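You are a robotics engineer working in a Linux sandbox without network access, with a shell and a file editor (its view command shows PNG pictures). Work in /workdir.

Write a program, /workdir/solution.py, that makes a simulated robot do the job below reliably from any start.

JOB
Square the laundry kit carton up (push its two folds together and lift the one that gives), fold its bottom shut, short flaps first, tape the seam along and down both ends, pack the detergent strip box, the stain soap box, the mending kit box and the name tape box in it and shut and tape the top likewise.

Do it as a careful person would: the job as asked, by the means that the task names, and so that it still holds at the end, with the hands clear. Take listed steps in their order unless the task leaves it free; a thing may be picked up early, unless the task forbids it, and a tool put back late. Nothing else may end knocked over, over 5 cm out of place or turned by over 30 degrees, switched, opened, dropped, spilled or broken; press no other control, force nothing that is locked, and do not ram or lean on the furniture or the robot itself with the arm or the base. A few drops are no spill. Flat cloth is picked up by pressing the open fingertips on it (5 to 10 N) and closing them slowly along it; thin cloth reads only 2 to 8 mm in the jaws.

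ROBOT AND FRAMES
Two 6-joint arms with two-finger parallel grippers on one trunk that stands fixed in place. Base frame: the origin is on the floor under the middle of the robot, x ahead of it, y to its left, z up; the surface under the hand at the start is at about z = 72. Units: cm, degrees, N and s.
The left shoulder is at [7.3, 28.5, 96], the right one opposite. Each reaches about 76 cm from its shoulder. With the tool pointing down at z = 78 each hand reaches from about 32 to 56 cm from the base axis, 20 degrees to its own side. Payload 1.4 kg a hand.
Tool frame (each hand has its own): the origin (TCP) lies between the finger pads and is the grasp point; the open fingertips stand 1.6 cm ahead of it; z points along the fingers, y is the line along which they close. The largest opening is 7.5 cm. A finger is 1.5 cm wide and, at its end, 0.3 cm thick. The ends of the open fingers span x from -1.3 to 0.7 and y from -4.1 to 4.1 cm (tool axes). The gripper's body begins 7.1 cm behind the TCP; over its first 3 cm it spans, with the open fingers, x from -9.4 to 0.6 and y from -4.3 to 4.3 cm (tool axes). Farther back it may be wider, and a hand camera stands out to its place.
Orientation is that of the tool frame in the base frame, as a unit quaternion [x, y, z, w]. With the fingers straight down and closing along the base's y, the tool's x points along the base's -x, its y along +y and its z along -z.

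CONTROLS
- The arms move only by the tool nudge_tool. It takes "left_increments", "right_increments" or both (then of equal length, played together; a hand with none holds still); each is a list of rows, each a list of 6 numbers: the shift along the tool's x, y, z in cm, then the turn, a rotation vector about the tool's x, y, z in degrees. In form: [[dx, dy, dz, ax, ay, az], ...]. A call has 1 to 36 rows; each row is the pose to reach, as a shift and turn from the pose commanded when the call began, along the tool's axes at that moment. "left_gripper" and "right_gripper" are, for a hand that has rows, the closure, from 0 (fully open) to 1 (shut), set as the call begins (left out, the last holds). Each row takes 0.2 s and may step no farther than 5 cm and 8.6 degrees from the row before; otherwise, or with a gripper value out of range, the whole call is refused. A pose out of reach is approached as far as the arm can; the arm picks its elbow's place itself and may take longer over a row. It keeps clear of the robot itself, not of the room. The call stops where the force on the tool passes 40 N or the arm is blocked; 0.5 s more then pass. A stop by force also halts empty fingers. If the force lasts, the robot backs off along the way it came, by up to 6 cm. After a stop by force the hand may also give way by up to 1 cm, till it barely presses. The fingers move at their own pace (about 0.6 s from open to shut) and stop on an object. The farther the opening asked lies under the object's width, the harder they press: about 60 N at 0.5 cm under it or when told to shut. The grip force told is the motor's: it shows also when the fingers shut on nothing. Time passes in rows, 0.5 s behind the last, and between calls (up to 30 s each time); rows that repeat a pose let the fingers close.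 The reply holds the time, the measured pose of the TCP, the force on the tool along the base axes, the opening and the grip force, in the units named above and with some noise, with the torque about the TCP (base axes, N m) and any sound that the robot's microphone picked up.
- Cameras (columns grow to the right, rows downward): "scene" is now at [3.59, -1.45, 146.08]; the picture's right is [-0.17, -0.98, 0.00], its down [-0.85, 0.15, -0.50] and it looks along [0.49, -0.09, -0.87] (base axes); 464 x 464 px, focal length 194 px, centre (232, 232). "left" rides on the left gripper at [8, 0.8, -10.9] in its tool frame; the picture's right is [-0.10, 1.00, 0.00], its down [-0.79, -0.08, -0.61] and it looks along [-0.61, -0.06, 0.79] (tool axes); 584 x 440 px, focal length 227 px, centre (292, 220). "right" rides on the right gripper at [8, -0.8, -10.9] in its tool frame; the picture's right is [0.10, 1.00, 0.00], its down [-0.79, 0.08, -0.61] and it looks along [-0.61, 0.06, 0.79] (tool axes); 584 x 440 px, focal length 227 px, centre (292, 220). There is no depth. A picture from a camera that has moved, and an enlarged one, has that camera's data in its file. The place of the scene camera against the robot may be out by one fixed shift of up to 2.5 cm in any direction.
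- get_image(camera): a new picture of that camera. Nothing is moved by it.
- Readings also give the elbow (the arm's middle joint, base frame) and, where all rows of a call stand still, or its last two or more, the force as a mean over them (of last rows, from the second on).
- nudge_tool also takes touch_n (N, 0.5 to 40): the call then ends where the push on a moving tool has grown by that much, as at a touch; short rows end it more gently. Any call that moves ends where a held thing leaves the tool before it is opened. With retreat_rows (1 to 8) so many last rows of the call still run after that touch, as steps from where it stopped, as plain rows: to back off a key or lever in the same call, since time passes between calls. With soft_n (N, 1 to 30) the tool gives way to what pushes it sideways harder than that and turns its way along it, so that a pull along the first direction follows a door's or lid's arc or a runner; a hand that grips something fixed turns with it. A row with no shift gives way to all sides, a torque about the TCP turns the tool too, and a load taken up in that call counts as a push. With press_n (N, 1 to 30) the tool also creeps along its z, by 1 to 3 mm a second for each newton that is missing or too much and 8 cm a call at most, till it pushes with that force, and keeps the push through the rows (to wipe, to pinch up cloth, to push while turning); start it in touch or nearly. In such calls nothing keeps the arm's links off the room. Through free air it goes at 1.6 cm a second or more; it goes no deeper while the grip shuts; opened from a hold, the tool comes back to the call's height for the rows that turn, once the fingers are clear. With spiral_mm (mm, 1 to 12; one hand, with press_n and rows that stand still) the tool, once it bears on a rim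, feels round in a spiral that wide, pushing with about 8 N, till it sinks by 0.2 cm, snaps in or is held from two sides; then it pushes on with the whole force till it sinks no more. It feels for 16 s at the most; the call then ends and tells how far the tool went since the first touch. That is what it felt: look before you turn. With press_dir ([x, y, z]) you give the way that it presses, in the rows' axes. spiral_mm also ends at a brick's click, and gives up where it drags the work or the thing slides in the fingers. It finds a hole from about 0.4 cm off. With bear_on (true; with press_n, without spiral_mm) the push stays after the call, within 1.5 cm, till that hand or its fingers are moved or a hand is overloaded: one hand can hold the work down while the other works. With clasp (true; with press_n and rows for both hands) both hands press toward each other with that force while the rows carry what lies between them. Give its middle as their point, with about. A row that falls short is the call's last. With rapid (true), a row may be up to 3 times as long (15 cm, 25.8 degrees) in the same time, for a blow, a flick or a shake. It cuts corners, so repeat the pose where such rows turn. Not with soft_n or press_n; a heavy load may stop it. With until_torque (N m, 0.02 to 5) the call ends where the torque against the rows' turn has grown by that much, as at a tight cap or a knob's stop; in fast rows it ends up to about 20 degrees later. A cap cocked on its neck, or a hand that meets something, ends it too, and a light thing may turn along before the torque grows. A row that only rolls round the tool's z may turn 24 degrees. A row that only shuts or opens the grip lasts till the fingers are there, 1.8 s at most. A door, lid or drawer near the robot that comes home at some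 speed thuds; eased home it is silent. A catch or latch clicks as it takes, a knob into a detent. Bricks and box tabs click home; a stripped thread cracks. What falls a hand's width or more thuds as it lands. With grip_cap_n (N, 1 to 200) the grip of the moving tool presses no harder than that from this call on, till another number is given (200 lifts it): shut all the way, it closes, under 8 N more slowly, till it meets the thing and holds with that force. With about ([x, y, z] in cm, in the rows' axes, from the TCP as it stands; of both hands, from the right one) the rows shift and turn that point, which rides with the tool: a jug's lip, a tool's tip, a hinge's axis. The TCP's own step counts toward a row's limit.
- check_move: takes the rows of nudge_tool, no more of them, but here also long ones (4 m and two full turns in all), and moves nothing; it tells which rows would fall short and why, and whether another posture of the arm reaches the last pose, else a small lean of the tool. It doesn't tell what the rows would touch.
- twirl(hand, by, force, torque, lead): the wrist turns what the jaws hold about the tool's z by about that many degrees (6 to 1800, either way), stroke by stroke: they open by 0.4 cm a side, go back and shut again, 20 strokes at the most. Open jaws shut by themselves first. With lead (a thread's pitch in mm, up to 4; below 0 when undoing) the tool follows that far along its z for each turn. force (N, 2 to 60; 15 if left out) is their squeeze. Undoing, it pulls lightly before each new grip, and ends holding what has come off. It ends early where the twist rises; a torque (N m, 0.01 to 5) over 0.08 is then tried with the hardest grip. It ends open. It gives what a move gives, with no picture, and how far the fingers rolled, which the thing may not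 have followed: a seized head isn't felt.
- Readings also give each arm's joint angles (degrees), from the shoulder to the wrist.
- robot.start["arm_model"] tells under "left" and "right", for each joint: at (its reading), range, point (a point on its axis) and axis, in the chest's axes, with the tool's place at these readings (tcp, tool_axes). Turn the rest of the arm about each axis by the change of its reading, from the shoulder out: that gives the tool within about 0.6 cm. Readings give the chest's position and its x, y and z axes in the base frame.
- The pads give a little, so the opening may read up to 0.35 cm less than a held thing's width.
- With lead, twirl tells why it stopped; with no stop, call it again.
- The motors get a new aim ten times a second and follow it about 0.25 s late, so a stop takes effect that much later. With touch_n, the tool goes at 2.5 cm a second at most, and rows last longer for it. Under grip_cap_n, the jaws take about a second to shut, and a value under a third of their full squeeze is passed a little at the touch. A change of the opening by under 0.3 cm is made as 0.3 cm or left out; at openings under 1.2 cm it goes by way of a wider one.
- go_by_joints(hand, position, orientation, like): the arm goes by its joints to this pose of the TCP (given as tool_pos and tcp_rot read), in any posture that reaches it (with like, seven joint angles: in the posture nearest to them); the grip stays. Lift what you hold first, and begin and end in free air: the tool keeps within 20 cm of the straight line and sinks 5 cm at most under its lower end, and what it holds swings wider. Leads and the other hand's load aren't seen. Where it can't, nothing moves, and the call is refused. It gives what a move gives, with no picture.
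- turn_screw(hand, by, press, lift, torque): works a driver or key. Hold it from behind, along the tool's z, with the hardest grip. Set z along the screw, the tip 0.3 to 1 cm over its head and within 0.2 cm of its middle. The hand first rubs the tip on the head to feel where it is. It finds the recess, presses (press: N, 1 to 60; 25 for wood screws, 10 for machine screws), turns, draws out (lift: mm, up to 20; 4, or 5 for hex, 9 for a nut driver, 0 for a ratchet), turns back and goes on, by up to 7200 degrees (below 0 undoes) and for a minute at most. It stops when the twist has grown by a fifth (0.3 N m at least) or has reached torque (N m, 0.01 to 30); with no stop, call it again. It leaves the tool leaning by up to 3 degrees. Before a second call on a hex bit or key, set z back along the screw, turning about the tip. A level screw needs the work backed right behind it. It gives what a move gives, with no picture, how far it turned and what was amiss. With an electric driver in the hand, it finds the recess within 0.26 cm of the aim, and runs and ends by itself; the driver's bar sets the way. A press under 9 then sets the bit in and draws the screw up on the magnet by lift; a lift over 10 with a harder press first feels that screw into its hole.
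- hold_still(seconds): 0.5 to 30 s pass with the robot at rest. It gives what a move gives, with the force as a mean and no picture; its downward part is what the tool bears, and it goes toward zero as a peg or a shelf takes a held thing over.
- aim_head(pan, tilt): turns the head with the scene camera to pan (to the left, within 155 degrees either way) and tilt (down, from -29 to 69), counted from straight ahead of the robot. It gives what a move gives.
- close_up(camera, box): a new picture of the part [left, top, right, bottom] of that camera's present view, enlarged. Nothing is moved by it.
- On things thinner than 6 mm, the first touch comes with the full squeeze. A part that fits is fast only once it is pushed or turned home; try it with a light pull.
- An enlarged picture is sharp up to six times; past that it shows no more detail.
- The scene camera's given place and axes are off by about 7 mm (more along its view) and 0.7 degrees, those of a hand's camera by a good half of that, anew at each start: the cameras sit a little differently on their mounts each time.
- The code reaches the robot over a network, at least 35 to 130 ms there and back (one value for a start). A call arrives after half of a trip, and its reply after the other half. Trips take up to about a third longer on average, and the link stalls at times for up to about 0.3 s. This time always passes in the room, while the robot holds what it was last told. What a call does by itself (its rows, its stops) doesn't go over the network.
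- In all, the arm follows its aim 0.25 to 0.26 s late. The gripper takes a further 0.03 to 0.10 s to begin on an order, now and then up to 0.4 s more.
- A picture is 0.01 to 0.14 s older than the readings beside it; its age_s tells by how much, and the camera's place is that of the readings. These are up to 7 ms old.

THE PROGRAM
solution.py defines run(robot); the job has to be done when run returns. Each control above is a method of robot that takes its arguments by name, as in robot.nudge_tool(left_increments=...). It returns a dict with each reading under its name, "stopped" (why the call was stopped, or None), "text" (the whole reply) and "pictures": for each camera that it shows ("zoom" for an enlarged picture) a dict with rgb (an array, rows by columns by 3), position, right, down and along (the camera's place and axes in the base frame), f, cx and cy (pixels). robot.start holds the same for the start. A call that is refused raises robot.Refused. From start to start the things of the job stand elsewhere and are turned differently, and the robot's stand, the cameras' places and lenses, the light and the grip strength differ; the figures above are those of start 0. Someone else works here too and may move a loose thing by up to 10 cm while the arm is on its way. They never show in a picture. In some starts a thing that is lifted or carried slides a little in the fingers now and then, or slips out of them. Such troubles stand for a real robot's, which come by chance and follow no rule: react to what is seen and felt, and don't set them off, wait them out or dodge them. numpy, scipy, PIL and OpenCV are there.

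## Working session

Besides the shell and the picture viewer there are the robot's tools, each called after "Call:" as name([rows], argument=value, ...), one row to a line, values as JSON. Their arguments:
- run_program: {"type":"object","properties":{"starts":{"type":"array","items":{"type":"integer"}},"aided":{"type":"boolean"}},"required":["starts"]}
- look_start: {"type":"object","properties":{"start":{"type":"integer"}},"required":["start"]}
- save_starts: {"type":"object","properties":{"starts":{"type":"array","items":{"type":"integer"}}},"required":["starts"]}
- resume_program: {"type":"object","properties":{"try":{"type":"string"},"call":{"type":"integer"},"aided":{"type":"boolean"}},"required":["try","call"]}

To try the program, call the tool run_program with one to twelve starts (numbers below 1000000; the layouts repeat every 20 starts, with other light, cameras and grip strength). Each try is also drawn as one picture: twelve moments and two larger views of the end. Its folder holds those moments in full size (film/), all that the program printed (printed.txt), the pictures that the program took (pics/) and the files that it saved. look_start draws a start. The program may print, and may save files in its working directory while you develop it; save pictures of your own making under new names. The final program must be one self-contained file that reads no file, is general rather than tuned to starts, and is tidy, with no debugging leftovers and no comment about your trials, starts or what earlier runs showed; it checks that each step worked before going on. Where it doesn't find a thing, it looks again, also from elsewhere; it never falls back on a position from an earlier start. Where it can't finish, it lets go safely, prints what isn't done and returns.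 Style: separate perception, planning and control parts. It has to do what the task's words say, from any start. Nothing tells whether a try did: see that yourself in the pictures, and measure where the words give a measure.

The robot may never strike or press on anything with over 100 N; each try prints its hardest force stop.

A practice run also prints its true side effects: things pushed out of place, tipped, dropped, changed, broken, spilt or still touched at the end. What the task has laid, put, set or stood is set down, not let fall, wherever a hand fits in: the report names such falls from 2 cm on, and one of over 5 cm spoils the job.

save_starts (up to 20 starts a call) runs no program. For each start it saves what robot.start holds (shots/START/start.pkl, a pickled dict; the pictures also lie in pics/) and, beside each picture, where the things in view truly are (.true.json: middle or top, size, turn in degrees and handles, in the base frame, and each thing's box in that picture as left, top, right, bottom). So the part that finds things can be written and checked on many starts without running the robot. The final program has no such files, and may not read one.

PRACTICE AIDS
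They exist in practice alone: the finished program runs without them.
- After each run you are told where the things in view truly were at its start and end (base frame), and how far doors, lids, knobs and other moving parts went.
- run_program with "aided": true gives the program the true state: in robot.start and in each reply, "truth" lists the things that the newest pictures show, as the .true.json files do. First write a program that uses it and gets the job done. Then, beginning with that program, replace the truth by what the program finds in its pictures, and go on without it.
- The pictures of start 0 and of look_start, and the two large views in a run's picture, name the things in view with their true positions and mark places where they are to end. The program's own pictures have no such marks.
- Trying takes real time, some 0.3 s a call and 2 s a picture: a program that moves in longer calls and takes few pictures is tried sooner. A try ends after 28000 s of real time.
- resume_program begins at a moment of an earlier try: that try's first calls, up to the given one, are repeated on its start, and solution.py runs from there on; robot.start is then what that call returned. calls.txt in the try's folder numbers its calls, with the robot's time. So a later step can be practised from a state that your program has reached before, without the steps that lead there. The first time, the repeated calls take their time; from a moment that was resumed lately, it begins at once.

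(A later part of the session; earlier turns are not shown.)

```bash
cd /workdir; cat lib/e_ctl.py; cat lib/d_room.py
```

```text
# ======================================================================================
# Control
# ======================================================================================

class Failed(Exception):
    """A step could not be done."""


class Upset(Failed):
    """A step has to be begun afresh: a thing was moved, has slipped or was in the way."""


class Refusal(Upset):
    """The robot did not take a call."""


class Arm:
    """One arm's state. Its poses are the true ones: `offsets` is what its joints stand off their readings."""

    def __init__(self, side, start):
        self.side, self.way = side, 1 if side == 'left' else -1
        self.kin = Kinematics(start['arm_model'][side], np.array(start['chest position']))
        self.offsets, self.busy, self.astray = np.zeros(6), False, False
        self.held, self.hold, self.load = None, None, None  # the thing as it lay, the hand's pose on it, balls that fill it
        self.read(start)
        self.aim = self.pose.copy()
        self.mount = inv(self.pose) @ camera_pose(start['pictures'][side])

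    def offset(self, T, sign):
        q = self.kin.solve(T)
        moved = self.kin.forward(np.nan_to_num(q) + sign * self.offsets)
        return np.where(np.isnan(q).any(-1)[..., None, None], T, moved)

    def calibrate(self, offsets, mount):
        aim, now = self.offset(np.array([self.aim, self.pose]), -1)
        self.kin.range = self.kin.range + offsets[:, None]
        self.offsets, self.q, self.mount = self.offsets + offsets, self.q + offsets, self.mount @ mount
        self.aim, self.pose = self.offset(np.array([aim, now]), 1)

    def read(self, reply):
        s = self.side
        self.pose = self.offset(pose(Rotation.from_quat(reply[s + '_tcp_rot']).as_matrix(), reply[s + '_tool_pos']), 1)
        self.force = np.array(reply[s + '_wrist_force'], float)
        self.width = reply[s + '_width']
        self.q = np.array(reply[s + '_joint angles'])[Kinematics.USED] + self.offsets

    @property
    def tip(self):
        return apply(self.pose, TIP)

    def balls(self):
        return self.kin.balls(self.q, self.width, self.load)


class Rig:
    """The robot, commanded by absolute poses."""

    def __init__(self, robot):
        self.robot = robot
        self.left, self.right = Arm('left', robot.start), Arm('right', robot.start)
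        self.arms = {'left': self.left, 'right': self.right}
        self.reply = robot.start
        self.heard = []

    def other(self, side):
        return self.right if side == 'left' else self.left

    def call(self, name, **arguments):
        try:
            reply = getattr(self.robot, name)(**arguments)
        except self.robot.Refused as refusal:
            raise Refusal(f'a call was refused ({refusal})') from None
        if 'left_tool_pos' in reply:
            self.reply = reply
            for arm in self.arms.values():
                arm.read(reply)
        if reply.get('heard'):
            self.heard.append(str(reply['heard']))
        return reply

    def jump(self, side, aim):
        """Send an arm in free air to a near pose by its joints; False if that is refused."""
        arm = self.arms[side]
        told = arm.offset(aim, -1)
        try:
            self.call('go_by_joints', hand=side, position=told[:3, 3].tolist(),
                      orientation=Rotation.from_matrix(told[:3, :3]).as_quat().tolist(), like=self.reply[side + '_joint angles'])
        except Refusal:
            return False
        arm.aim, arm.astray = aim, False
        return True

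    def settle(self, side):
        """After a stop, tell an arm in free air its aim afresh, so that the steps that follow count from a known pose."""
        arm = self.arms[side]
        if arm.astray or (arm.load is None and gap(arm.aim, arm.pose)[0] > 2.2):
            if not self.jump(side, arm.kin.reachable(shifted(arm.pose, 0.5 * Z))):
                arm.aim = arm.pose.copy()

    def wait(self, seconds):
        self.call('hold_still', seconds=seconds)

    def move(self, left=None, right=None, speed=15.0, spin=35.0, grip=None, hold=0, **options):
        """Run the hands through their waypoints together; returns why it stopped early, or None."""
        paths = {side: [self.arms[side].aim, *self.arms[side].kin.reachable(np.reshape(way, (-1, 4, 4)))]
                 for side, way in (('left', left), ('right', right)) if way is not None}
        legs = max(len(path) for path in paths.values())
        paths = {side: path + [path[-1]] * (legs - len(path)) for side, path in paths.items()}
        rows = {side: [] for side in paths}
        for i in range(1, legs):
            gaps = [gap(path[i - 1], path[i]) for path in paths.values()]
            n = max(1, math.ceil(max(max(d / min(0.2 * speed, 4.5), a / min(0.2 * spin, 8.0)) for d, a in gaps) - 1e-6))
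            for side, path in paths.items():
                rows[side] += [between(path[i - 1], path[i], (k + 1) / n) for k in range(n)]
        rows = {side: way + [way[-1]] * hold for side, way in rows.items()}
        total = len(next(iter(rows.values())))
        size = math.ceil(total / math.ceil(total / 36))
        for first in range(0, total, size):
            why = self.play({side: way[first:first + size] for side, way in rows.items()}, grip or {}, options)
            if why:
                return why
        return None

    def reach(self, **arguments):
        """A move that has to get through."""
        if self.move(**arguments):
            raise Upset('an arm was held up')

    def play(self, rows, grip, options):
        arguments = dict(options)
        for side, way in rows.items():
            told = self.arms[side].offset(np.array([self.arms[side].aim] + way), -1)
            for i in range(1, len(told)):
                excess = max(np.divide(gap(told[i - 1], told[i]), (4.9, 8.5)))
                if excess > 1:
                    told[i] = between(told[i - 1], told[i], 1 / excess)
                    way[i - 1] = self.arms[side].offset(told[i], 1)
            steps = inv(told[0]) @ told[1:]
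            arguments[side + '_increments'] = np.hstack([steps[:, :3, 3], rotvec(steps[:, :3, :3])]).round(3).tolist()
            if side in grip:
                arguments[side + '_gripper'] = float(np.clip(1 - grip[side] / OPEN, 0, 1))
        reply = self.call('nudge_tool', **arguments)
        short = [key for key in reply if 'out of reach' in key]
        if short:
            self.wait(0.6)
        for side, way in rows.items():
            arm = self.arms[side]
            if any(side in key for key in short):
                arm.aim, arm.astray = arm.pose.copy(), True
            elif reply['stopped']:
                arm.aim, arm.astray = self.aim_after_stop(arm, [arm.aim] + way, reply['stopped']), True
            else:
                arm.aim = way[-1]
        for arm in self.arms.values():
            gone = f'({arm.side} hand): the held thing left' in str(reply['stopped'])
            if arm.load is not None and (gone or arm.width < 1.0):
                arm.load = None
                raise Upset(f'the {arm.held.name} has slipped out of the fingers')
        return reply['stopped'] or (str(reply[short[0]]) if short else None)

    @staticmethod
    def aim_after_stop(arm, rows, why):
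        """After a touch the command lies on the rows, as far along as the tool got; else it lies at the tool."""
        if "on the row's line" not in why:
            return arm.pose.copy()
        last = min(int(re.search(r'row (\d+)', why).group(1)), len(rows) - 1)
        near = [between(rows[i], rows[i + 1], s) for i in range(max(0, last - 4), last) for s in np.linspace(0, 1, 21)]
        return min(near, key=lambda T: np.hypot(*np.multiply(gap(T, arm.pose), (1, 0.1))))

    def servo(self, left=None, right=None, tries=3, within=0.3, limit=22.0, sideways=False, **options):
        """Bring the soft arms to poses by adding their present lag to the command; True when they got there."""
        goals = {side: T for side, T in (('left', left), ('right', right)) if T is not None}
        for _ in range(tries):
            aims = {}
            for side, T in goals.items():
                arm = self.arms[side]
                lag = arm.aim[:3, 3] - arm.pose[:3, 3]
                if sideways:
                    lag[2] = np.clip(lag[2], -0.8, 1.2)
                aims[side] = pose(arm.aim[:3, :3] @ arm.pose[:3, :3].T @ T[:3, :3], T[:3, 3] + lag)
            if self.move(**aims, **options):
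                return False
            misses = [self.arms[side].tip - apply(T, TIP) for side, T in goals.items()]
            if max(np.linalg.norm(miss[:2] if sideways else miss) for miss in misses) < within:
                return True
            if max(np.linalg.norm(self.arms[side].force) for side in goals) > limit:
                break
        return False

    def march(self, left=None, right=None, limit=16.0):
        """Push through waypoints one by one, making up for the arms' lag; False if that took too much force."""
        ways = {side: way for side, way in (('left', left), ('right', right)) if way is not None}
        for goals in zip(*ways.values()):
            self.servo(**dict(zip(ways, goals)), tries=2, within=0.6, limit=limit, sideways=True, speed=4)
            if self.reply['stopped'] or max(np.linalg.norm(self.arms[side].force) for side in ways) > limit:
                return False
        return True

    def follow(self, side, postures, goal, **options):
        """Move one arm along straight lines of its joints to a pose."""
        kin, way = self.arms[side].kin, []
        for a, b in zip(postures, postures[1:]):
            way += list(kin.forward(np.linspace(a, b, int(np.abs(b - a).max() / 5.5) + 2)[1:]))
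        return self.move(**{side: way[:-1] + [goal]}, **{'speed': 22, 'spin': 42, **options})


# ======================================================================================
# Planning: free space and routes
# ======================================================================================

class Block:
    """An obstacle: a box with a pose and half sizes."""

    def __init__(self, T, half):
        self.T, self.back, self.half = T, inv(T), np.asarray(half, float)

    def distance(self, balls):
        d = np.abs(apply(self.back, balls[..., :3])) - self.half
        outside = np.sqrt((np.maximum(d, 0) ** 2).sum(-1))
        return (outside + np.minimum(d.max(-1), 0) - balls[..., 3]).min(-1)


class Cluster:
    """An obstacle made of balls."""

    def __init__(self, balls):
        self.balls = balls

    def distance(self, balls):
        p, q = balls[..., :3], self.balls[:, :3]
        d = np.sqrt(np.maximum((p * p).sum(-1)[..., None] + (q * q).sum(-1) - 2 * p @ q.T, 0))
        return ((d - self.balls[:, 3]).min(-1) - balls[..., 3]).min(-1)


def apart(a, b):
    """The least distance between two sets of balls, posture by posture."""
    d = np.linalg.norm(a[..., :, None, :3] - b[..., None, :, :3], axis=-1)
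    return (d - a[..., :, None, 3] - b[..., None, :, 3]).min((-1, -2))


PLATFORM = Block(pose(p=[3.25, 0, 86.9]), [12.5, 42.0, 3.0])
MAST = Block(pose(p=[0, 0, 120]), [4, 4, 31])


def fences(board, margin=0.0):
    """The arms stay over the board: clear of the walls off its ends and of what stands behind it."""
    slope = pose(rot(Y, 17), [19.5, 0, 0]) @ pose(p=[20, 0, 10])
    return [Block(board @ pose(p=[0, 106, 30]), [150, 50 + margin, 100]), Block(board @ pose(p=[0, -106, 30]), [150, 50 + margin, 100]),
            Block(board @ slope, [20, 34, 18])]


def room(kin, q, opening=0.0, avoid=(), touch=(), load=None):
    """For postures, the least of: cm to any obstacle, and fifths of the degrees to a joint limit or to the wrist's dead point.

    The fingers' ends and the load may meet the board and what is named in `touch`."""
    balls = kin.balls(q, opening, load)
    bulk = balls[..., FINGER_ENDS:balls.shape[-2] - (0 if load is None else len(load)), :]
    limits = np.minimum(kin.margin(q), 70 - np.abs(np.nan_to_num(q)[..., 4] - kin.STRAIGHT[4]))
    least = np.minimum(limits / 5, (bulk[..., 2] - bulk[..., 3]).min(-1) - BOARD_Z + 1)
    least = np.minimum(least, Cluster(np.array([[*kin.base, z, 6.0] for z in (92, 96)])).distance(balls[..., :HAND_BALLS + 4, :]))
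    for obstacle in (PLATFORM, MAST, *avoid):
        least = np.minimum(least, obstacle.distance(balls))
    for obstacle in touch:
        least = np.minimum(least, obstacle.distance(bulk) + 1)
    return least


def route(kin, start, goal, opening, avoid, load=None, wanted=3.0):
    """Postures through which an arm gets from start to goal in straight lines of its joints, and the room left."""
    ends = room(kin, np.array([start, goal]), opening, avoid, load=load)
    reach = np.array([0.7, 0.6, 0.5, 0.35, 0.35, 0.2])

    def rate(ways, steps):
        s = np.linspace(0, 1, steps + 1)[1:, None]
        q = np.concatenate([ways[:, i, None] * (1 - s) + ways[:, i + 1, None] * s for i in range(ways.shape[1] - 1)], 1)
        away = [np.linalg.norm((q - end) * reach, axis=-1) for end in (start, goal)]
        needed = np.minimum(wanted, np.minimum(*(e - 0.3 + 0.25 * np.maximum(d - 3, 0) for e, d in zip(ends, away))))
        lack = (needed - room(kin, q, opening, avoid, load=load)).max(1)
        return lack, np.linalg.norm(np.diff(ways, axis=1) * reach, axis=-1).sum(1)

    best = straight = np.linspace(start, goal, 4)
    (lack,), (length,) = rate(best[None], 10)
    if lack <= 0:
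        return best[::3], wanted
    chance = np.random.default_rng(0)
    for spread in (0.5, 1.0, 1.0, 1.6, 0, 0):
        ways = np.tile(best, (60, 1, 1))
        if lack > 0 and spread:
            shake = (chance.normal(size=(60, 1, 6)) + chance.normal(size=(60, 2, 6)) * 0.6) * [14, 16, 16, 20, 14, 22]
            ways[:, 1:3] = np.clip(best[1:3] + shake * spread, kin.range[:, 0] + 16, kin.range[:, 1] - 16)
        else:
            ways += (straight - best) * chance.uniform(size=ways.shape) ** 3
        lacks, lengths = rate(ways, 10)
        costs = np.maximum(lacks, 0) * 60 + lengths
        i = np.argmin(costs)
        if costs[i] < max(lack, 0) * 60 + length:
            best, lack, length = ways[i], lacks[i], lengths[i]
    return best, wanted - max(lack, 0)


def variants(*axes):
    """All combinations of some lists of values, each with a cost that grows with how late its values are listed."""
    return [(0.2 * sum(i for i, _ in combination), tuple(value for _, value in combination))
            for combination in itertools.product(*map(enumerate, axes))]


def choose(kin, options, poses_of, opening=0.0, avoid=(), touch=(), load=None, enough=4.0):
    """Options (cost, choice) with their merit and postures, best first; merit is the room left less the cost."""
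    q = kin.solve(np.array([poses_of(*choice) for _, choice in options]))
    merit = np.full(len(options), -99.0)
    able = kin.margin(q).min(1) > -10
    if able.any():
        merit[able] = np.minimum(room(kin, q[able], opening, avoid, touch, load).min(1), enough)
    order = np.argsort(np.array([cost for cost, _ in options]) - merit)
    return [(merit[i] - options[i][0], merit[i], options[i][1], q[i]) for i in order]


def choose_pair(kins, ranked, opening=0.0, keep=14):
    """Of both hands' ranked options, the two that leave the most room, also to each other."""
    heads = [[(merit, left, choice, kin.balls(q, opening)) for merit, left, choice, q in options[:keep]]
             for kin, options in zip(kins, ranked)]
    pairs = []
    for a, b in itertools.product(*heads):
        free = apart(a[3], b[3]).min() - 0.5
        pairs.append((min(a[0], b[0], free) + 0.2 * (a[0] + b[0]), min(a[1], b[1], free), a[2], b[2]))
    return max(pairs, key=lambda pair: pair[0])[1:]


def vantages(kin, mount, lens, points, avoid, near=22.0, far=42.0, steep=60.0):
    """Postures from which a hand's camera sees some points, and how good each is; `lens` is a view of that camera."""
    chance, n = np.random.default_rng(1), 9000
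    azimuth, roll = chance.uniform(0, 2 * np.pi, (2, n, 1))
    rise, distance = np.radians(chance.uniform(30, 89, (n, 1))), chance.uniform(near, far, (n, 1))
    ray = np.hstack([np.cos(azimuth) * np.cos(rise), np.sin(azimuth) * np.cos(rise), -np.sin(rise)])
    side = unit(np.cross(ray, Z))
    side = side * np.cos(roll) + np.cross(ray, side) * np.sin(roll)
    T = np.tile(np.eye(4), (n, 1, 1))
    T[:, :3, :3] = np.stack([np.cross(side, ray), side, ray], -1) @ Rotation.from_rotvec(Y * chance.uniform(0.2, 0.45, (n, 1))).as_matrix()
    T[:, :3, 3] = points.mean(0) - ray * distance - T[:, :3, :3] @ mount[:3, 3]
    q = kin.solve(T)
    able = np.flatnonzero(kin.margin(q) > 10)
    able = able[room(kin, q[able], OPEN, avoid) > 2] if len(able) else able
    seen = np.array([np.mean(lens.look_up(lens.clear, lens.project(points, eye)) *
                             ~hidden(eye[:3, 3], points, PLATFORM.T[None], PLATFORM.half[None] + 1)) for eye in T[able] @ mount])
    merit = 10 * seen - 0.05 * np.abs(np.degrees(rise[able, 0]) - steep) - 0.04 * distance[able, 0]
    return q[able], merit + (np.minimum(room(kin, q[able], OPEN, avoid), 4.5) if len(able) else 0)
```

```bash
cd /workdir; ls runs/122_start33 | head -50; sed -n 270,296p runs/122_start33/calls.txt | cut -c1-220; ls runs/122_start33/pics | head -20; cat sh.py
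```

```text
calls.txt
film
film.png
log.txt
pics
printed.txt
solution.py
state.pkl
v273r.pkl
v273r.png
v274s.pkl
v274s.png
v276s.pkl
v276s.png
v277l.pkl
v277l.png
v278r.pkl
v278r.png
v289s.pkl
v289s.png
v290l.pkl
v290l.png
v291r.pkl
v291r.png
v293r.pkl
v293r.png
v294s.pkl
v294s.png
v296s.pkl
v296s.png
v297l.pkl
v297l.png
v298r.pkl
v298r.png
v309s.pkl
v309s.png
v310l.pkl
v310l.png
v311r.pkl
v311r.png
v313r.pkl
v313r.png
v314s.pkl
v314s.png
v316s.pkl
v316s.png
v317l.pkl
v317l.png
v318r.pkl
v318r.png
270 554.5 s get_image
271 554.6 s close_up
272 557.3 s nudge_tool
273 557.4 s get_image
274 557.5 s close_up
275 565.6 s nudge_tool
276 565.7 s close_up
277 565.9 s get_image
278 566.0 s get_image
279 567.5 s nudge_tool
280 568.8 s nudge_tool
281 570.5 s nudge_tool
282 572.1 s nudge_tool
283 573.8 s nudge_tool
284 574.6 s nudge_tool
285 575.5 s go_by_joints
286 576.3 s go_by_joints
287 581.5 s nudge_tool
288 582.9 s nudge_tool
289 583.0 s close_up
290 583.1 s get_image
291 583.2 s get_image
292 588.4 s nudge_tool
293 588.4 s get_image
294 588.6 s close_up
295 593.4 s nudge_tool
296 593.5 s close_up
311_zoom.json
311_zoom.png
314_right.json
314_right.png
315_zoom.json
315_zoom.png
317_zoom.json
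317_zoom.png
318_left.json
318_left.png
319_right.json
319_right.png
330_zoom.json
330_zoom.png
331_left.json
331_left.png
332_right.json
332_right.png
335_right.json
335_right.png
import sys,cv2,numpy as np,glob
d=sys.argv[1]; d=glob.glob(f'/workdir/runs/{d}*')[0]; cols=int(sys.argv[2]); w=int(sys.argv[3])
ims=[]
for n in sys.argv[4:]:
    for f in sorted(glob.glob(f'{d}/v{n}*.png')):
        im=cv2.imread(f); im=cv2.resize(im,(w,int(w*im.shape[0]/im.shape[1])),interpolation=cv2.INTER_AREA); cv2.putText(im,f[-8:-4],(3,14),0,.5,(0,255,0),1); ims.append(im)
h=max(i.shape[0] for i in ims); M=np.zeros((h*((len(ims)+cols-1)//cols),w*cols,3),np.uint8)
for j,i in enumerate(ims): M[h*(j//cols):h*(j//cols)+i.shape[0],w*(j%cols):w*(j%cols)+i.shape[1]]=i
cv2.imwrite('/workdir/v/m.png',M)
```

```bash
cd /workdir; python3 sh.py 122_start33 3 500 273 274 276 278 289 291
```

```text
(no output)
```

View /workdir/v/m.png

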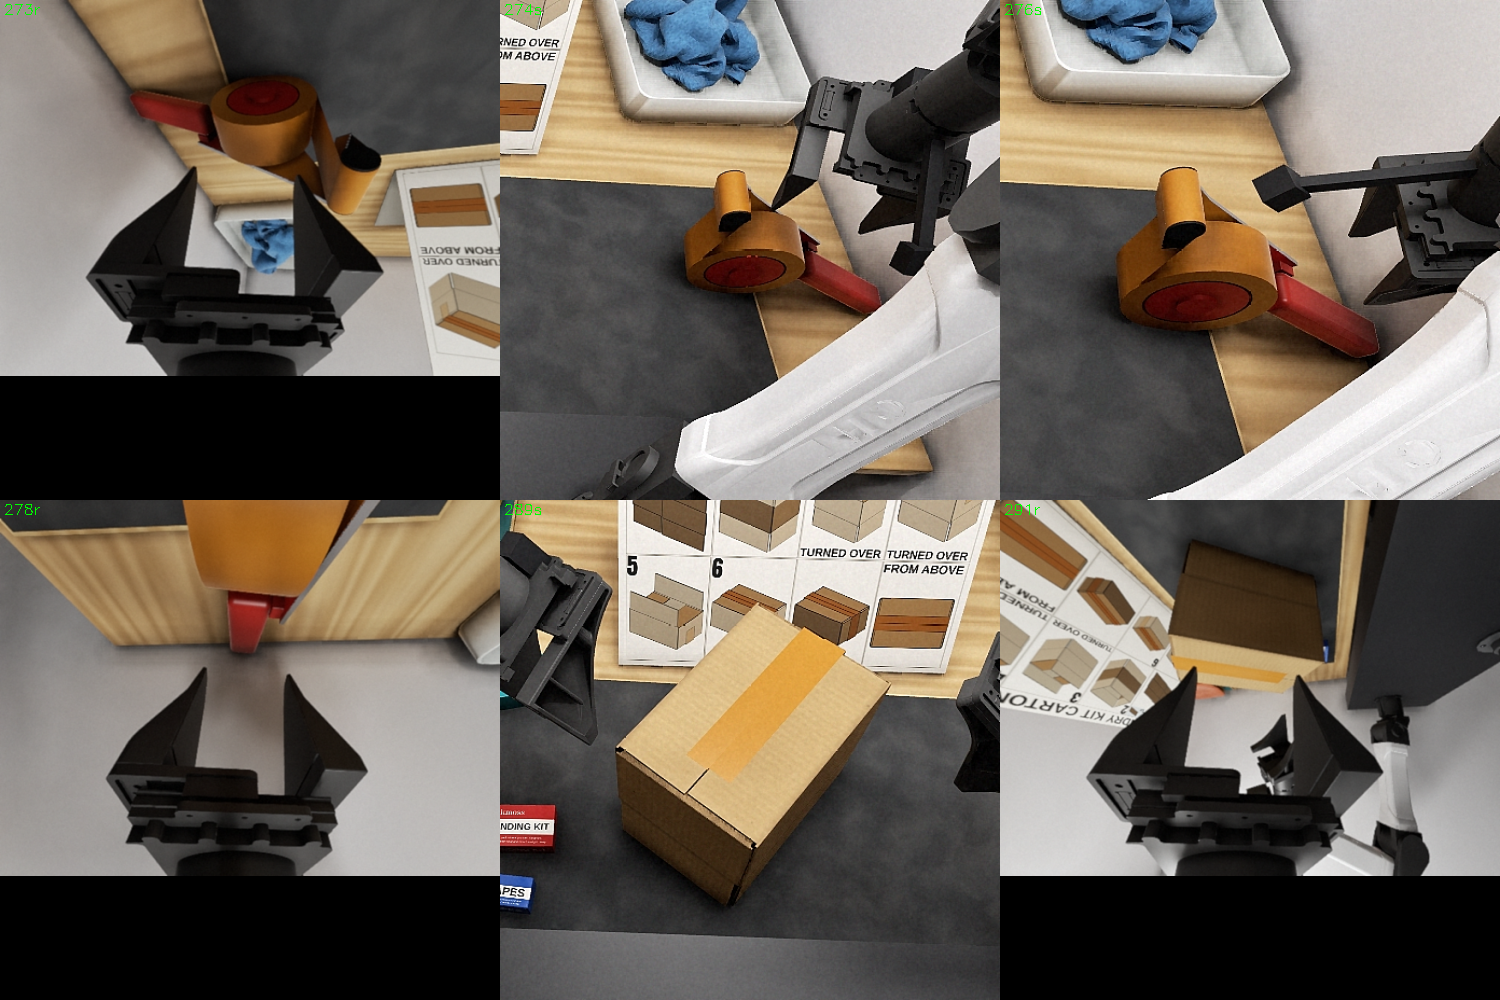

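```bash
cd /workdir; cat ed.py; sed -n 1,247p lib/a_geo.py | sed -n '120,247p'
```

```text
def sub(p,a,b,n=1):
    p='/workdir/lib/'+p if '/' not in p else p
    import glob; p=glob.glob(p+'*')[0]
    s=open(p).read(); assert s.count(a)>=1,(p,a); open(p,'w').write(s.replace(a,b) if n==0 else s.replace(a,b,n))
def cut(p,a,b,new):
    import glob; p=glob.glob('/workdir/lib/'+p+'*')[0]
    s=open(p).read(); i=s.index(a); j=s.index(b,i) if b else len(s); open(p,'w').write(s[:i]+new+s[j:])
    return [balls[0:14:2], balls[1:14:2], balls[14:20], balls[20:23], balls[[19, 23, 24, 25]], balls[25:30], balls[29:32]]


def placed(T, balls):
    centres = balls[:, :3] @ np.swapaxes(T[..., :3, :3], -1, -2) + T[..., None, :3, 3]
    return np.concatenate([centres, np.broadcast_to(balls[:, 3:], centres.shape[:-1] + (1,))], -1)


def tool_down(yaw=0.0, lean=0.0, tilt=0.0):
    """Tool axes pointing down, the fingers leant forward and tilted to the left, then turned by yaw."""
    return rot(Z, yaw) @ rot(X, tilt) @ rot(Y, 180 - lean)


def leant(yaw, lean, toward):
    """Tool axes pointing down and turned by yaw, the fingers then leant toward a heading."""
    return rot(rot(Z, toward) @ Y, -lean) @ tool_down(yaw)


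def bulge(R, toward, height):
    """How far the shut fingers stand out beyond their tip, toward a wall that rises `height` above the tip."""
    points = (SHUT - TIP) @ R.T
    return float((points[points[:, 2] <= max(height, 1.0)] @ toward).max())


def tip_at(R, p, tip=TIP):
    return pose(R, np.asarray(p, float) - R @ tip)


class Kinematics:
    """One arm in the base frame: yaw, three pitches, wrist yaw and roll. Takes arrays of postures and poses."""
    USED = [0, 1, 3, 4, 5, 6]
    STRAIGHT = np.array([0.0, 0.0, 90.0, 0.0, 90.0, 0.0])
    STRETCHED = 37.5  # the elbow's least angle
    STIFFNESS = np.array([3.5, 4.5, 4.5, 0.28, 0.27, 0.13])  # N m per degree

    def __init__(self, model, chest):
        self.range = np.array(model['range'], float)[self.USED]
        self.range[2, 0] = self.STRETCHED
        self.anchor(np.array(model['at'])[self.USED], np.array(model['point'])[self.USED] + chest,
                    unit([model['axis'][i] for i in self.USED]),
                    pose(squared(np.array(model['tool_axes']).T), np.array(model['tcp']) + chest))
        self.anchor(self.STRAIGHT, *self.chain(self.STRAIGHT))
        p, a = self.points, self.axes
        self.base, self.shoulder = p[0, :2], np.array([p[1, 0] - p[0, 0], p[1, 2]])
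        self.upper, self.fore = (np.linalg.norm((p[i + 1] - p[i])[::2]) for i in (1, 2))
        self.fore_rise = math.atan2(p[3, 2] - p[2, 2], p[3, 0] - p[2, 0])
        self.wrist = p[4, 0] - p[3, 0]
        self.wrist_in_tool = apply(inv(self.home), [p[4, 0], p[3, 1], p[3, 2]])
        self.signs = np.sign([a[0, 2], a[4, 2], a[5, 0]])
        shoulder, elbow, wrist = (np.array([p[i, 0], p[0, 1], p[i, 2]]) for i in (1, 2, 3))
        root = np.array([elbow[0], elbow[1], wrist[2]])
        self.links = [(3, np.array([[*(wrist + self.wrist * X + 5.5 * Z), 3.6], [*(wrist + 2 * X + 2 * Z), 3.8]])),
                      (2, np.array([[*(wrist + (root - wrist) * s), r]
                                    for s, r in ((0, 4.0), (0.25, 4.6), (0.5, 5.4), (0.75, 6.0), (1, 6.8))])),
                      (1, np.array([[*elbow, 7.2], [*((elbow + shoulder) / 2), 5.5]]))]

    def anchor(self, at, points, axes, home):
        self.at, self.points, self.axes, self.home = at, points, axes, home
        self.skew = np.array([np.cross(np.eye(3), axis) for axis in axes])

    def motions(self, q):
        """How each link has moved from the anchor posture."""
        a = np.radians(np.asarray(q, float) - self.at)[..., None, None]
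        R = np.eye(3) + np.sin(a) * self.skew + (1 - np.cos(a)) * (self.skew @ self.skew)
        M = np.zeros(R.shape[:-2] + (4, 4))
        M[..., :3, :3], M[..., :3, 3], M[..., 3, 3] = R, self.points - (R @ self.points[..., None])[..., 0], 1
        for i in range(1, 6):
            M[..., i, :, :] = M[..., i - 1, :, :] @ M[..., i, :, :]
        return M

    def chain(self, q):
        """A point on each joint's axis, the axes and the tool's pose in one posture."""
        M = self.motions(q)
        points = (M[:, :3, :3] @ self.points[..., None])[..., 0] + M[:, :3, 3]
        return points, (M[:, :3, :3] @ self.axes[..., None])[..., 0], M[5] @ self.home

    def forward(self, q):
        return self.motions(q)[..., 5, :, :] @ self.home

    def solve(self, T, farthest=np.inf):
        """Joint angles (elbow up, limits ignored); not a number where a pose is out of reach."""
        T = np.asarray(T, float)
        w = T[..., :3, :3] @ self.wrist_in_tool + T[..., :3, 3]
        dx, dy = w[..., 0] - self.base[0], w[..., 1] - self.base[1]
        yaw = np.arctan2(dy, dx)
        c, s = np.cos(yaw), np.sin(yaw)
        (xa, xb, xc), (za, zb, zc) = ((c * T[..., 0, i] + s * T[..., 1, i], c * T[..., 1, i] - s * T[..., 0, i],
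                                       T[..., 2, i]) for i in (0, 2))
        pitch, side = np.arctan2(-zc, za), np.arcsin(np.clip(zb, -1, 1))
        cp, sp = np.cos(pitch), np.sin(pitch)
        roll = np.arctan2(xb * np.cos(side) - (xa * cp - xc * sp) * np.sin(side), -(xa * sp + xc * cp))
        r, h = np.hypot(dx, dy) - self.wrist * cp - self.shoulder[0], w[..., 2] + self.wrist * sp - self.shoulder[1]
        d = np.minimum(np.hypot(r, h), farthest)
        r, h = r * d / np.hypot(r, h), h * d / np.hypot(r, h)
        with np.errstate(invalid='ignore'):
            lift = np.arctan2(h, r) + np.arccos((self.upper ** 2 + d * d - self.fore ** 2) / (2 * self.upper * d))
            lift = (lift + np.pi / 2) % (2 * np.pi) - np.pi / 2
            shoulder = np.pi / 2 - lift
            elbow = self.fore_rise - np.arctan2(h - self.upper * np.sin(lift), r - self.upper * np.cos(lift)) - shoulder
            bend = (pitch - shoulder - elbow + np.pi) % (2 * np.pi) - np.pi
        a, b, c = self.signs
        return self.STRAIGHT + np.degrees(np.stack([a * yaw, shoulder, elbow, bend, b * side, c * roll], -1))

    def margin(self, q):
        """Degrees left to the nearest joint limit."""
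        return np.nan_to_num(np.minimum(q - self.range[:, 0], self.range[:, 1] - q).min(-1), nan=-180.0)

    def reachable(self, T):
        """Poses, each replaced by one near it if it lies beyond the arm's limits."""
        points = self.chain([0, 0, self.range[2, 0] + 1, 0, 90, 0])[0]
        q = np.clip(self.solve(T, np.linalg.norm((points[3] - points[1])[::2])), self.range[:, 0] + 1, self.range[:, 1] - 1)
        return np.where(((self.margin(self.solve(T)) > 1) | np.isnan(q).any(-1))[..., None, None], T, self.forward(np.nan_to_num(q)))

    def balls(self, q, opening=0.0, load=None):
        """Balls that fill the hand, the arm and what it holds."""
        M = self.motions(np.nan_to_num(q))
        tool = M[..., 5, :, :] @ self.home
        parts = [placed(tool, hand_balls(opening))] + [placed(M[..., i, :, :], balls) for i, balls in self.links]
        return np.concatenate(parts + ([] if load is None else [placed(tool, load)]), -2)

    def straining(self, T, force, point=TIP):
        """The pose to command so that the soft arm stands at T and pushes with a force at a point of the tool."""
        q = self.solve(T)
        if np.isnan(q).any():
            return T
        points, axes, tool = self.chain(q)
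        torques = np.cross(axes, apply(T, point) - points) @ np.asarray(force, float) / 100
        return self.forward(q + torques / self.STIFFNESS) @ inv(tool) @ T
```

```bash
cd /workdir; cat lib/f_cell.py; cat dry.py
```

```text
# ======================================================================================
# The work cell: where things are, looking at them and moving among them
# ======================================================================================

class Cell(Rig):
    """The robot together with what it knows of its surroundings."""

    def __init__(self, robot):
        super().__init__(robot)
        self.board, self.carton, self.gun, self.packets = None, None, None, {}
        self.margin, self.upsets = 4.0, 0
        self.scene_error = np.zeros(6)
        self.lenses = {'scene': View(robot.start['pictures']['scene'])}
        for side, arm in self.arms.items():
            far_off = shifted(arm.pose, 200 * Z)
            own = limbs(arm.balls() + [0, 0, 200, 0])[:3]
            self.lenses[side] = View(robot.start['pictures'][side], own, far_off @ arm.mount)

    # ---- planning

    def loose(self, but=()):
        return [thing for thing in (self.carton, self.gun, *self.packets.values())
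                if thing is not None and not any(thing is skipped for skipped in but)]

    def obstacles(self, but=()):
        return fences(self.board.foot, self.margin) + [
            Cluster(thing.balls()) if isinstance(thing, Gun) else Block(*thing.bounds())
            for thing in self.loose(but)]

    def ranked(self, side, options, way, opening=0.0, but=(), touch=(), avoid=(), load=None):
        arm, chance = self.arms[side], np.random.default_rng(self.upsets)
        options = [(cost + 0.5 * self.upsets * chance.uniform(), choice) for cost, choice in options]
        return choose(arm.kin, options, way, opening, self.obstacles(but) + list(avoid), touch, arm.load if load is None else load)

    def plan(self, side, options, way, least=-0.5, **limits):
        """The option for which the poses `way(*option)` leave one arm the most room."""
        _, left, choice, _ = self.ranked(side, options, way, **limits)[0]
        if left < least:
            raise Failed(f'the {side} arm has no room for its next move')
        return choice

    def rank_both(self, left, right, opening=0.0, **limits):
        """The room left and the best options for two arms at once; each is given as (options, way)."""
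        ranked = [self.ranked(side, *task, opening=opening, **limits) for side, task in (('left', left), ('right', right))]
        return choose_pair([self.left.kin, self.right.kin], ranked, opening)

    def plan_both(self, left, right, least=-0.5, **limits):
        left, *choices = self.rank_both(left, right, **limits)
        if left < least:
            raise Failed('the arms have no room for their next move')
        return choices

    # ---- moving

    def go(self, side, goal, opening=None, but=(), **options):
        """Take one hand to a pose through free air."""
        arm = self.arms[side]
        opening = opening if arm.load is None else None
        width = arm.width if opening is None else max(opening, arm.width)
        for _ in range(4):
            self.settle(side)
            start, end = arm.kin.solve(arm.aim), arm.kin.solve(goal)
            if arm.kin.margin(end) < -3:
                raise Failed(f'the {side} hand cannot reach where it is needed')
            avoid = self.obstacles(but) + [Block(self.board.foot, [60, 60, 0.01]), Cluster(self.other(side).balls())]
            postures, left = route(arm.kin, arm.q if np.isnan(start).any() else start, end, width, avoid, arm.load)
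            needed = arm.kin.balls(np.linspace(arm.q, end, 5), width, arm.load)
            if (left < 0.5 or avoid[-1].distance(needed[-1]) < 1) and self.make_way(self.other(side).side, needed):
                continue
            why = self.follow(side, postures, goal, grip=None if opening is None else {side: opening}, **options)
            if not why:
                return
            if 'other' not in why or not self.make_way(self.other(side).side, needed, 10):
                if self.move(**{side: shifted(arm.pose, 3 * Z)}, speed=8):
                    self.get_free(side)
        raise Upset(f'the {side} arm is blocked')

    def get_free(self, side):
        """Take an arm that cannot go on to a near posture with more room."""
        arm = self.arms[side]
        q = arm.q + np.random.default_rng(self.upsets).normal(size=(600, 6)) * [8, 8, 10, 12, 14, 10]
        free = room(arm.kin, q, arm.width, self.obstacles() + [Cluster(self.other(side).balls())], load=arm.load)
        sinking = np.maximum(arm.pose[2, 3] - arm.kin.forward(q)[:, 2, 3], 0)
        for i in np.argsort(0.03 * np.abs(q - arm.q).sum(1) + sinking - np.minimum(free, 4))[:6]:
            if self.jump(side, arm.kin.forward(q[i])):
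                return

    def go_both(self, left, right, opening=None, **options):
        """Take both hands to their poses, together if the straight ways are free."""
        goals = {'left': left, 'right': right}
        for side in goals:
            self.settle(side)
        ways = {side: np.linspace(arm.kin.solve(arm.aim), arm.kin.solve(goals[side]), 24) for side, arm in self.arms.items()}
        balls = {side: arm.kin.balls(ways[side], OPEN, arm.load) for side, arm in self.arms.items()}
        rooms = [room(arm.kin, ways[side], OPEN, self.obstacles(), load=arm.load) for side, arm in self.arms.items()]
        if all(r.min() > min(2.5, r[0] - 0.3, r[-1] - 0.3) for r in rooms + [apart(balls['left'], balls['right']) - 1]):
            n = max(2, int(max(np.abs(way[-1] - way[0]).max() for way in ways.values()) / 5.5) + 2)
            rows = {side: list(arm.kin.forward(np.linspace(ways[side][0], ways[side][-1], n)[1:-1])) + [goals[side]]
                    for side, arm in self.arms.items()}
            grip = {side: opening for side, arm in self.arms.items() if opening is not None and arm.load is None}
            if not self.move(**rows, **{'speed': 22, 'spin': 42, 'grip': grip, **options}):
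                return
        first = max(self.arms, key=lambda side: apart(balls[side][-1], self.other(side).balls()))
        for side in (first, self.other(first).side):
            self.go(side, goals[side], opening, **options)

    def make_way(self, side, balls, wanted=5.0):
        """Move an idle arm off the space that the other one needs; True if it moved."""
        arm, needed = self.arms[side], Cluster(np.reshape(balls, (-1, 4)))
        if arm.busy or needed.distance(arm.balls()) > wanted - 1:
            return False
        self.settle(side)
        chance = np.random.default_rng(2)
        q = chance.uniform([-60, -45, 50, 10, 55, -60], [60, 30, 135, 78, 125, 60], (1500, 6))
        q[:, 0] += arm.kin.STRAIGHT[0] + 20 * arm.way * -arm.kin.signs[0]
        avoid = self.obstacles() + [Cluster(self.other(side).balls())]
        free = room(arm.kin, q, arm.width, avoid, load=arm.load)
        able = (free > 2) & (np.abs(arm.kin.solve(arm.kin.forward(q)) - q).max(1) < 1) & (arm.kin.forward(q)[:, 2, 3] < 125)
        q, free = q[able], free[able]
        if not len(q):
            return False
        merit = np.minimum(needed.distance(arm.kin.balls(q, arm.width, arm.load)), wanted + 2) + np.minimum(free, 4)
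        best = q[np.argmax(merit - 0.02 * np.abs(q - arm.q).sum(1))]
        return not self.follow(side, route(arm.kin, arm.q, best, arm.width, avoid, arm.load)[0], arm.kin.forward(best))

    # ---- looking

    def view_of(self, camera, picture):
        robot = []
        for side, arm in self.arms.items():
            balls = arm.balls()
            robot += limbs(balls)[:3 if side == camera else None] + ([] if arm.load is None else [balls[-len(arm.load):]])
        if camera == 'scene':
            view = View(picture, robot, corrected(camera_pose(picture), self.scene_error))
        else:
            view = View(picture, robot, self.arms[camera].pose @ self.arms[camera].mount)
            view.posture = self.arms[camera].q
        view.camera = camera
        return view

    def view(self, camera):
        return self.view_of(camera, self.call('get_image', camera=camera)['pictures'][camera])

    def overview(self, points, spare=6.0):
        """The part of the scene camera's picture round some points, enlarged; None if they lie outside it."""
        lens = self.lenses['scene']
        pixels = lens.project(points, corrected(lens.T, self.scene_error))
        low, high = pixels.min(0), pixels.max(0)
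        half = min(max((high - low).max() / 2 + spare * lens.scale(points.mean(0)), 45), lens.size.min() / 2)
        middle = np.clip((low + high) / 2, half, lens.size - half)
        if np.abs(middle - (low + high) / 2).max() > half:
            return None
        box = [int(n) for n in (*(middle - half), *(middle + half))]
        return self.view_of('scene', self.call('close_up', camera='scene', box=box)['pictures']['zoom'])

    def glance(self, shape, spare=6.0):
        """Views of a shape from where the cameras are now."""
        views, (T, half) = [self.overview(shape.corners(), spare)], shape.bounds()
        points = apply(T, np.vstack([CORNERS, 0.5 * CORNERS]) * half)
        for side, arm in self.arms.items():
            lens = self.lenses[side]
            if lens.look_up(lens.clear, lens.project(points, arm.pose @ arm.mount)).mean() > 0.25:
                views.append(self.view(side))
        return [view for view in views if view is not None]

    def vantage(self, side, points, unlike=(), avoid=(), **where):
        """A pose from which a hand sees the points, near its present one and unlike the given postures."""
        arm = self.arms[side]
        q, merit = vantages(arm.kin, arm.mount, self.lenses[side], points, self.obstacles() + list(avoid), **where)
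        if not len(q):
            return None
        merit -= 0.004 * np.abs(q - arm.q).sum(1)
        for taken in unlike:
            merit -= 4 * np.exp(-np.sum(((q - taken) / [22, 30, 30, 30, 22, 45]) ** 2, 1))
        return arm.kin.forward(q[np.argmax(merit)])

    def look_from(self, side, points, **where):
        other = self.other(side)
        T = self.vantage(side, points, avoid=[Cluster(other.balls() + [0, 0, 0, 1])], **where)
        if T is None:
            self.make_way(other.side, np.column_stack([points + 15 * Z, np.full(len(points), 10)]))
            T = self.vantage(side, points, avoid=[Cluster(other.balls())], **where)
        if T is not None:
            self.go(side, T, OPEN, hold=2)
        return self.view(side)

    def back_off(self, shape, elsewhere=False):
        """Take both hands to where they see a shape and do not hide it from the scene camera."""
        T, half = shape.bounds()
        points, eye = apply(T, CORNERS * (half + [2, 2, 0])), self.lenses['scene'].T[:3, 3]
        sight = Cluster(np.array([[*(T[:3, 3] * (1 - s) + eye * s), 9 * (1 - s)] for s in np.linspace(0.15, 0.8, 8)]))
        goals, avoid = {}, [sight]
        for side in ('right', 'left'):
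            arm = self.arms[side]
            goal = self.vantage(side, points, [arm.q] * elsewhere, avoid, near=30, far=52, steep=45)
            goals[side] = arm.aim if goal is None else goal
            avoid.append(Cluster(arm.kin.balls(arm.kin.solve(goals[side]), OPEN) + [0, 0, 0, 1]))
        self.go_both(**goals, hold=2)
        if min(self.left.width, self.right.width) < OPEN - 0.5:
            self.move(self.left.aim, self.right.aim, grip={side: OPEN for side, arm in self.arms.items() if arm.load is None}, hold=2)

    def watch(self, shape, elsewhere=False):
        self.back_off(shape, elsewhere)
        return self.glance(shape, 10)

    def confirm(self, thing):
        """Look once more just before touching a thing, in case someone has moved it."""
        views, others = self.glance(thing, 12), self.loose([thing])
        here = quality(thing, views, 0.7, others)
        if here < 0.75:
            found = search(search(thing, views, 11, 25, thing.SPACING * 1.3, others=others)[0], views, 1.5, 6, 0.5, others=others)[0]
            there = quality(found, views, 0.7, others)
            print('  confirm', thing.name, round(here, 2), round(there, 2), np.round(gap(found.foot, thing.foot), 1), len(views))
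            if gap(found.foot, thing.foot)[0] > 2 and there > max(here + 0.12, 0.5):
                thing.values.update(found.values)
                raise Upset(f'the {thing.name} has been moved')

    def patch(self, x, y, half_x, half_y, height=0.0):
        """Points over a part of the board."""
        return apply(self.board.foot, [[x + i * half_x, y + j * half_y, height] for i in (-1, 0, 1) for j in (-1, 0, 1)])

    def find_carton(self, expected, span=5.0, turn=12.0, instead=(), **doubts):
        """Look at the carton, from more places if need be, and fit it as expected or in another stance; returns the views."""
        self.carton, views, guesses = expected, [], [expected, *instead]
        if expected.limp:
            guesses[1:1], doubts = [expected.changed(spread=spread) for spread in (100, 112)], {**doubts, 'spread': 6}
        for attempt in range(3):
            views += self.watch(expected, elsewhere=attempt > 0)
            fits = []
            for guess in guesses:
                fits.append(fitted(guess, views, span + 5 * attempt, turn + 15 * attempt, self.loose([expected]), **doubts))
                if fits[-1][1] > 0.72:
                    break
            found, rating = max(fits, key=lambda fit: fit[1])
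            if rating > 0.5:
                self.carton = found
                return views
        raise Failed('the carton is not seen as it should be')

    # ---- the first survey

    def survey(self):
        """Find the board and the things on it, and calibrate the arms and cameras on them."""
        views = [self.view_of(camera, picture) for camera, picture in self.robot.start['pictures'].items()]
        carton = search(Carton(36, -12, 70, 'lying', spread=2), views, (22, 16), 50, 3, 2.5)[0]
        carton = search(carton, views, 4, 8, 1.5, 2)[0]
        board = search(Board(carton['x'], carton['y'], carton['yaw'] - 90), views, (8, 0), 24, 2, 2, [carton])[0]
        self.board, self.carton = board, Carton(carton['x'], carton['y'], carton['yaw'], 'stilts')
        self.gun = Gun(*apply(board.foot, [3, -33, 0])[:2], board['yaw'])
        views = []
        for side, places in (('right', ((0, 0, 14, 20), (0, 0, 12, 18), (0, 6, 14, 18), (0, -8, 14, 16), (0, -26, 15, 18))),
                             ('left', ((0, 0, 14, 20), (0, 0, 12, 18), (0, -3, 14, 18), (0, 12, 14, 16), (2, 30, 16, 16)))):
            for place in places:
                if side == 'right' and not views:
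                    self.make_way('left', np.column_stack([self.patch(-6, -6, 8, 10, 25), np.full(9, 8)]))
                taken = [view.posture for view in views if view.camera == side]
                views.append(self.look_from(side, self.patch(*place), unlike=taken, near=28, far=48))
        self.board, self.carton = self.calibrate(board, carton, views)
        self.margin = 0.0
        self.back_off(self.carton)
        self.calibrate_scene()
        self.gun = None
        views.append(self.view('scene'))
        self.gun = self.find(Gun(*apply(self.board.foot, [3, -30, 0])[:2], self.board['yaw']), 'right', (12, 14), 45, views)
        for name in Packet.KINDS:
            guess = Packet(*apply(self.board.foot, [3, 30, 0])[:2], self.board['yaw'], name)
            self.packets[name] = self.find(guess, 'left', (22, 18), 90, views[-3:])

    def find(self, guess, side, span, turn, views):
        """Find a thing in some views or, failing that, in fresh ones of one hand."""
        others = [thing for thing in self.loose() if thing.COLOURS != guess.COLOURS]
        found, best = guess, 0.0
        for attempt in range(4):
            fit, rating = fitted(guess, views, span, turn, others)
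            if rating > best:
                found, best = fit, rating
            if best > 0.5 or (attempt and best > 0.35):
                return found
            wide = guess.foot @ pose(p=[0, 0, 1]), np.append(np.broadcast_to(span, 2) * 0.7, 1)
            points = apply(wide[0], CORNERS * wide[1]) if attempt % 2 or best < 0.2 else found.corners()
            taken = [view.posture for view in views if view.camera == side]
            views = views[-2:] + [self.look_from(side, points, unlike=taken, near=24, far=44)]
        raise Failed(f'the {guess.name} is not found')

    def calibrate(self, board, carton, views):
        """Fit the joints' offsets, the cameras' mounts, the board and the carton to many views at once."""
        place = dict(x=5, y=5, yaw=8)
        spreads = np.tile([1.2, 1.5, 1.5, 3, 2, 2, 0.25, 0.25, 0.25, 0.3, 0.3, 0.3], 2)
        for _ in range(2):
            carton = search(carton, views, 12, 20, 2, 2)[0]
        board = search(board, views, (6, 8), 10, 1.5, 2, [carton])[0]
        for slack, reaches in ((4, (24, 20, 16, 12, 9, 6, 4)), (1, (12, 8, 6, 4, 3)), (1, (5, 3, 2, 2))):
            if slack == 1:
                aside = apply(inv(board.foot), carton.foot[:3, 3])[1]
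                centred = dict(zip('xy', apply(board.foot, [0, aside, 0])))
                board = search(board.changed(**centred), views, (0, 5), 0, 0.5, 0.5, [carton])[0]
            for view in views:
                points, axes, _ = self.arms[view.camera].kin.chain(view.posture)
                view.coupling = np.zeros((6, 24))
                own = view.coupling[:, :12] if view.camera == 'left' else view.coupling[:, 12:]
                own[:3, :6], own[3:, :6] = np.radians(np.cross(axes, view.T[:3, 3] - points)).T, axes.T
                own[:3, 6:9] = own[3:, 9:] = view.T[:3, :3]
                view.doubt = np.array([0.1, 0.1, 0.1, 0.25, 0.25, 0.25]) * slack
            (board, carton), common, _ = refine([board, carton], [place, place], views, reaches, common=spreads)
            for arm, own in zip((self.left, self.right), common.reshape(2, 12)):
                arm.calibrate(own[:6], pose(spun(own[9:]), own[6:9]))
                for view in views:
                    if view.camera == arm.side:
                        view.posture = view.posture + own[:6]
                        view.T = arm.kin.forward(view.posture) @ arm.mount
            spreads = spreads * 0.4
        for view in views:
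            view.doubt = View.DOUBT
        return board, carton

    def calibrate_scene(self):
        """Find how far the scene camera is off, from where it sees the board and the flat carton."""
        view = self.overview(self.carton.corners(), 25)
        seen = search(search(self.carton, [view], 6, 4, 1.2, 1.5)[0], [view], 1.2, 2, 0.4, 0.8)[0]
        guess = np.append(self.carton.foot[:3, 3] - seen.foot[:3, 3], [0, 0, 0])
        view.doubt = np.array([1.5, 1.5, 1.5, 0.7, 0.7, 0.7])
        self.scene_error = refine([self.board, self.carton], [{}, {}], [view], (10, 8, 6, 4, 3, 2), errors=guess)[2][0]
exec(open('/workdir/off.py').read())
for f in sorted(glob.glob('/workdir/lib/[g-m]_*.py')): exec(open(f).read())
def layout(s,cls):
    class R: start=pickle.load(open(f'/workdir/shots/{s}/start.pkl','rb'))
    T={}
    for k in (s,s+20):
      for f in glob.glob(f'/workdir/shots/{k}/pics/*.true.json'):
        j=json.load(open(f)); j=j if isinstance(j,list) else j.get('things',j)
        for t in j: T[t['name']]=t
    g=cls(R); b=T['black work board']; g.board=Board(*b['centre'][:2],b['yaw']+90); g.margin=0
    g.gun=Gun(*apply(g.board.foot,[4.05,-32.05,0])[:2],g.board['yaw'])
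    g.packets={n:Packet(*T[n]['centre'][:2],T[n]['yaw'],n) for n in Packet.KINDS if n in T}
    x,y,_=apply(g.board.foot,[-1,1,0]); g.carton=Carton(x,y,g.board['yaw']+90,'lying')
    return g
def state(run,n):
    src=open('/workdir/lib/dbg.py').read(); exec(src[src.index('def flat(o)'):src.index('def mark(')],globals())
    d=glob.glob(f'/workdir/runs/{run}*')[0]
    class R: start=pickle.load(open(f"/workdir/shots/{int(d.split('start')[1])%40}/start.pkl",'rb'))
    g=Job(R); S=pickle.load(open(d+'/state.pkl','rb')); n=max(k for k in S if k<=n)
    g.__dict__.update(unflat(pickle.loads(S[n]))); g.left,g.right=g.arms['left'],g.arms['right']; g.upsets=0; [o.__dict__.setdefault("up",Gun.FLAT) for o in (g.gun,g.home) if o is not None]; return g
```

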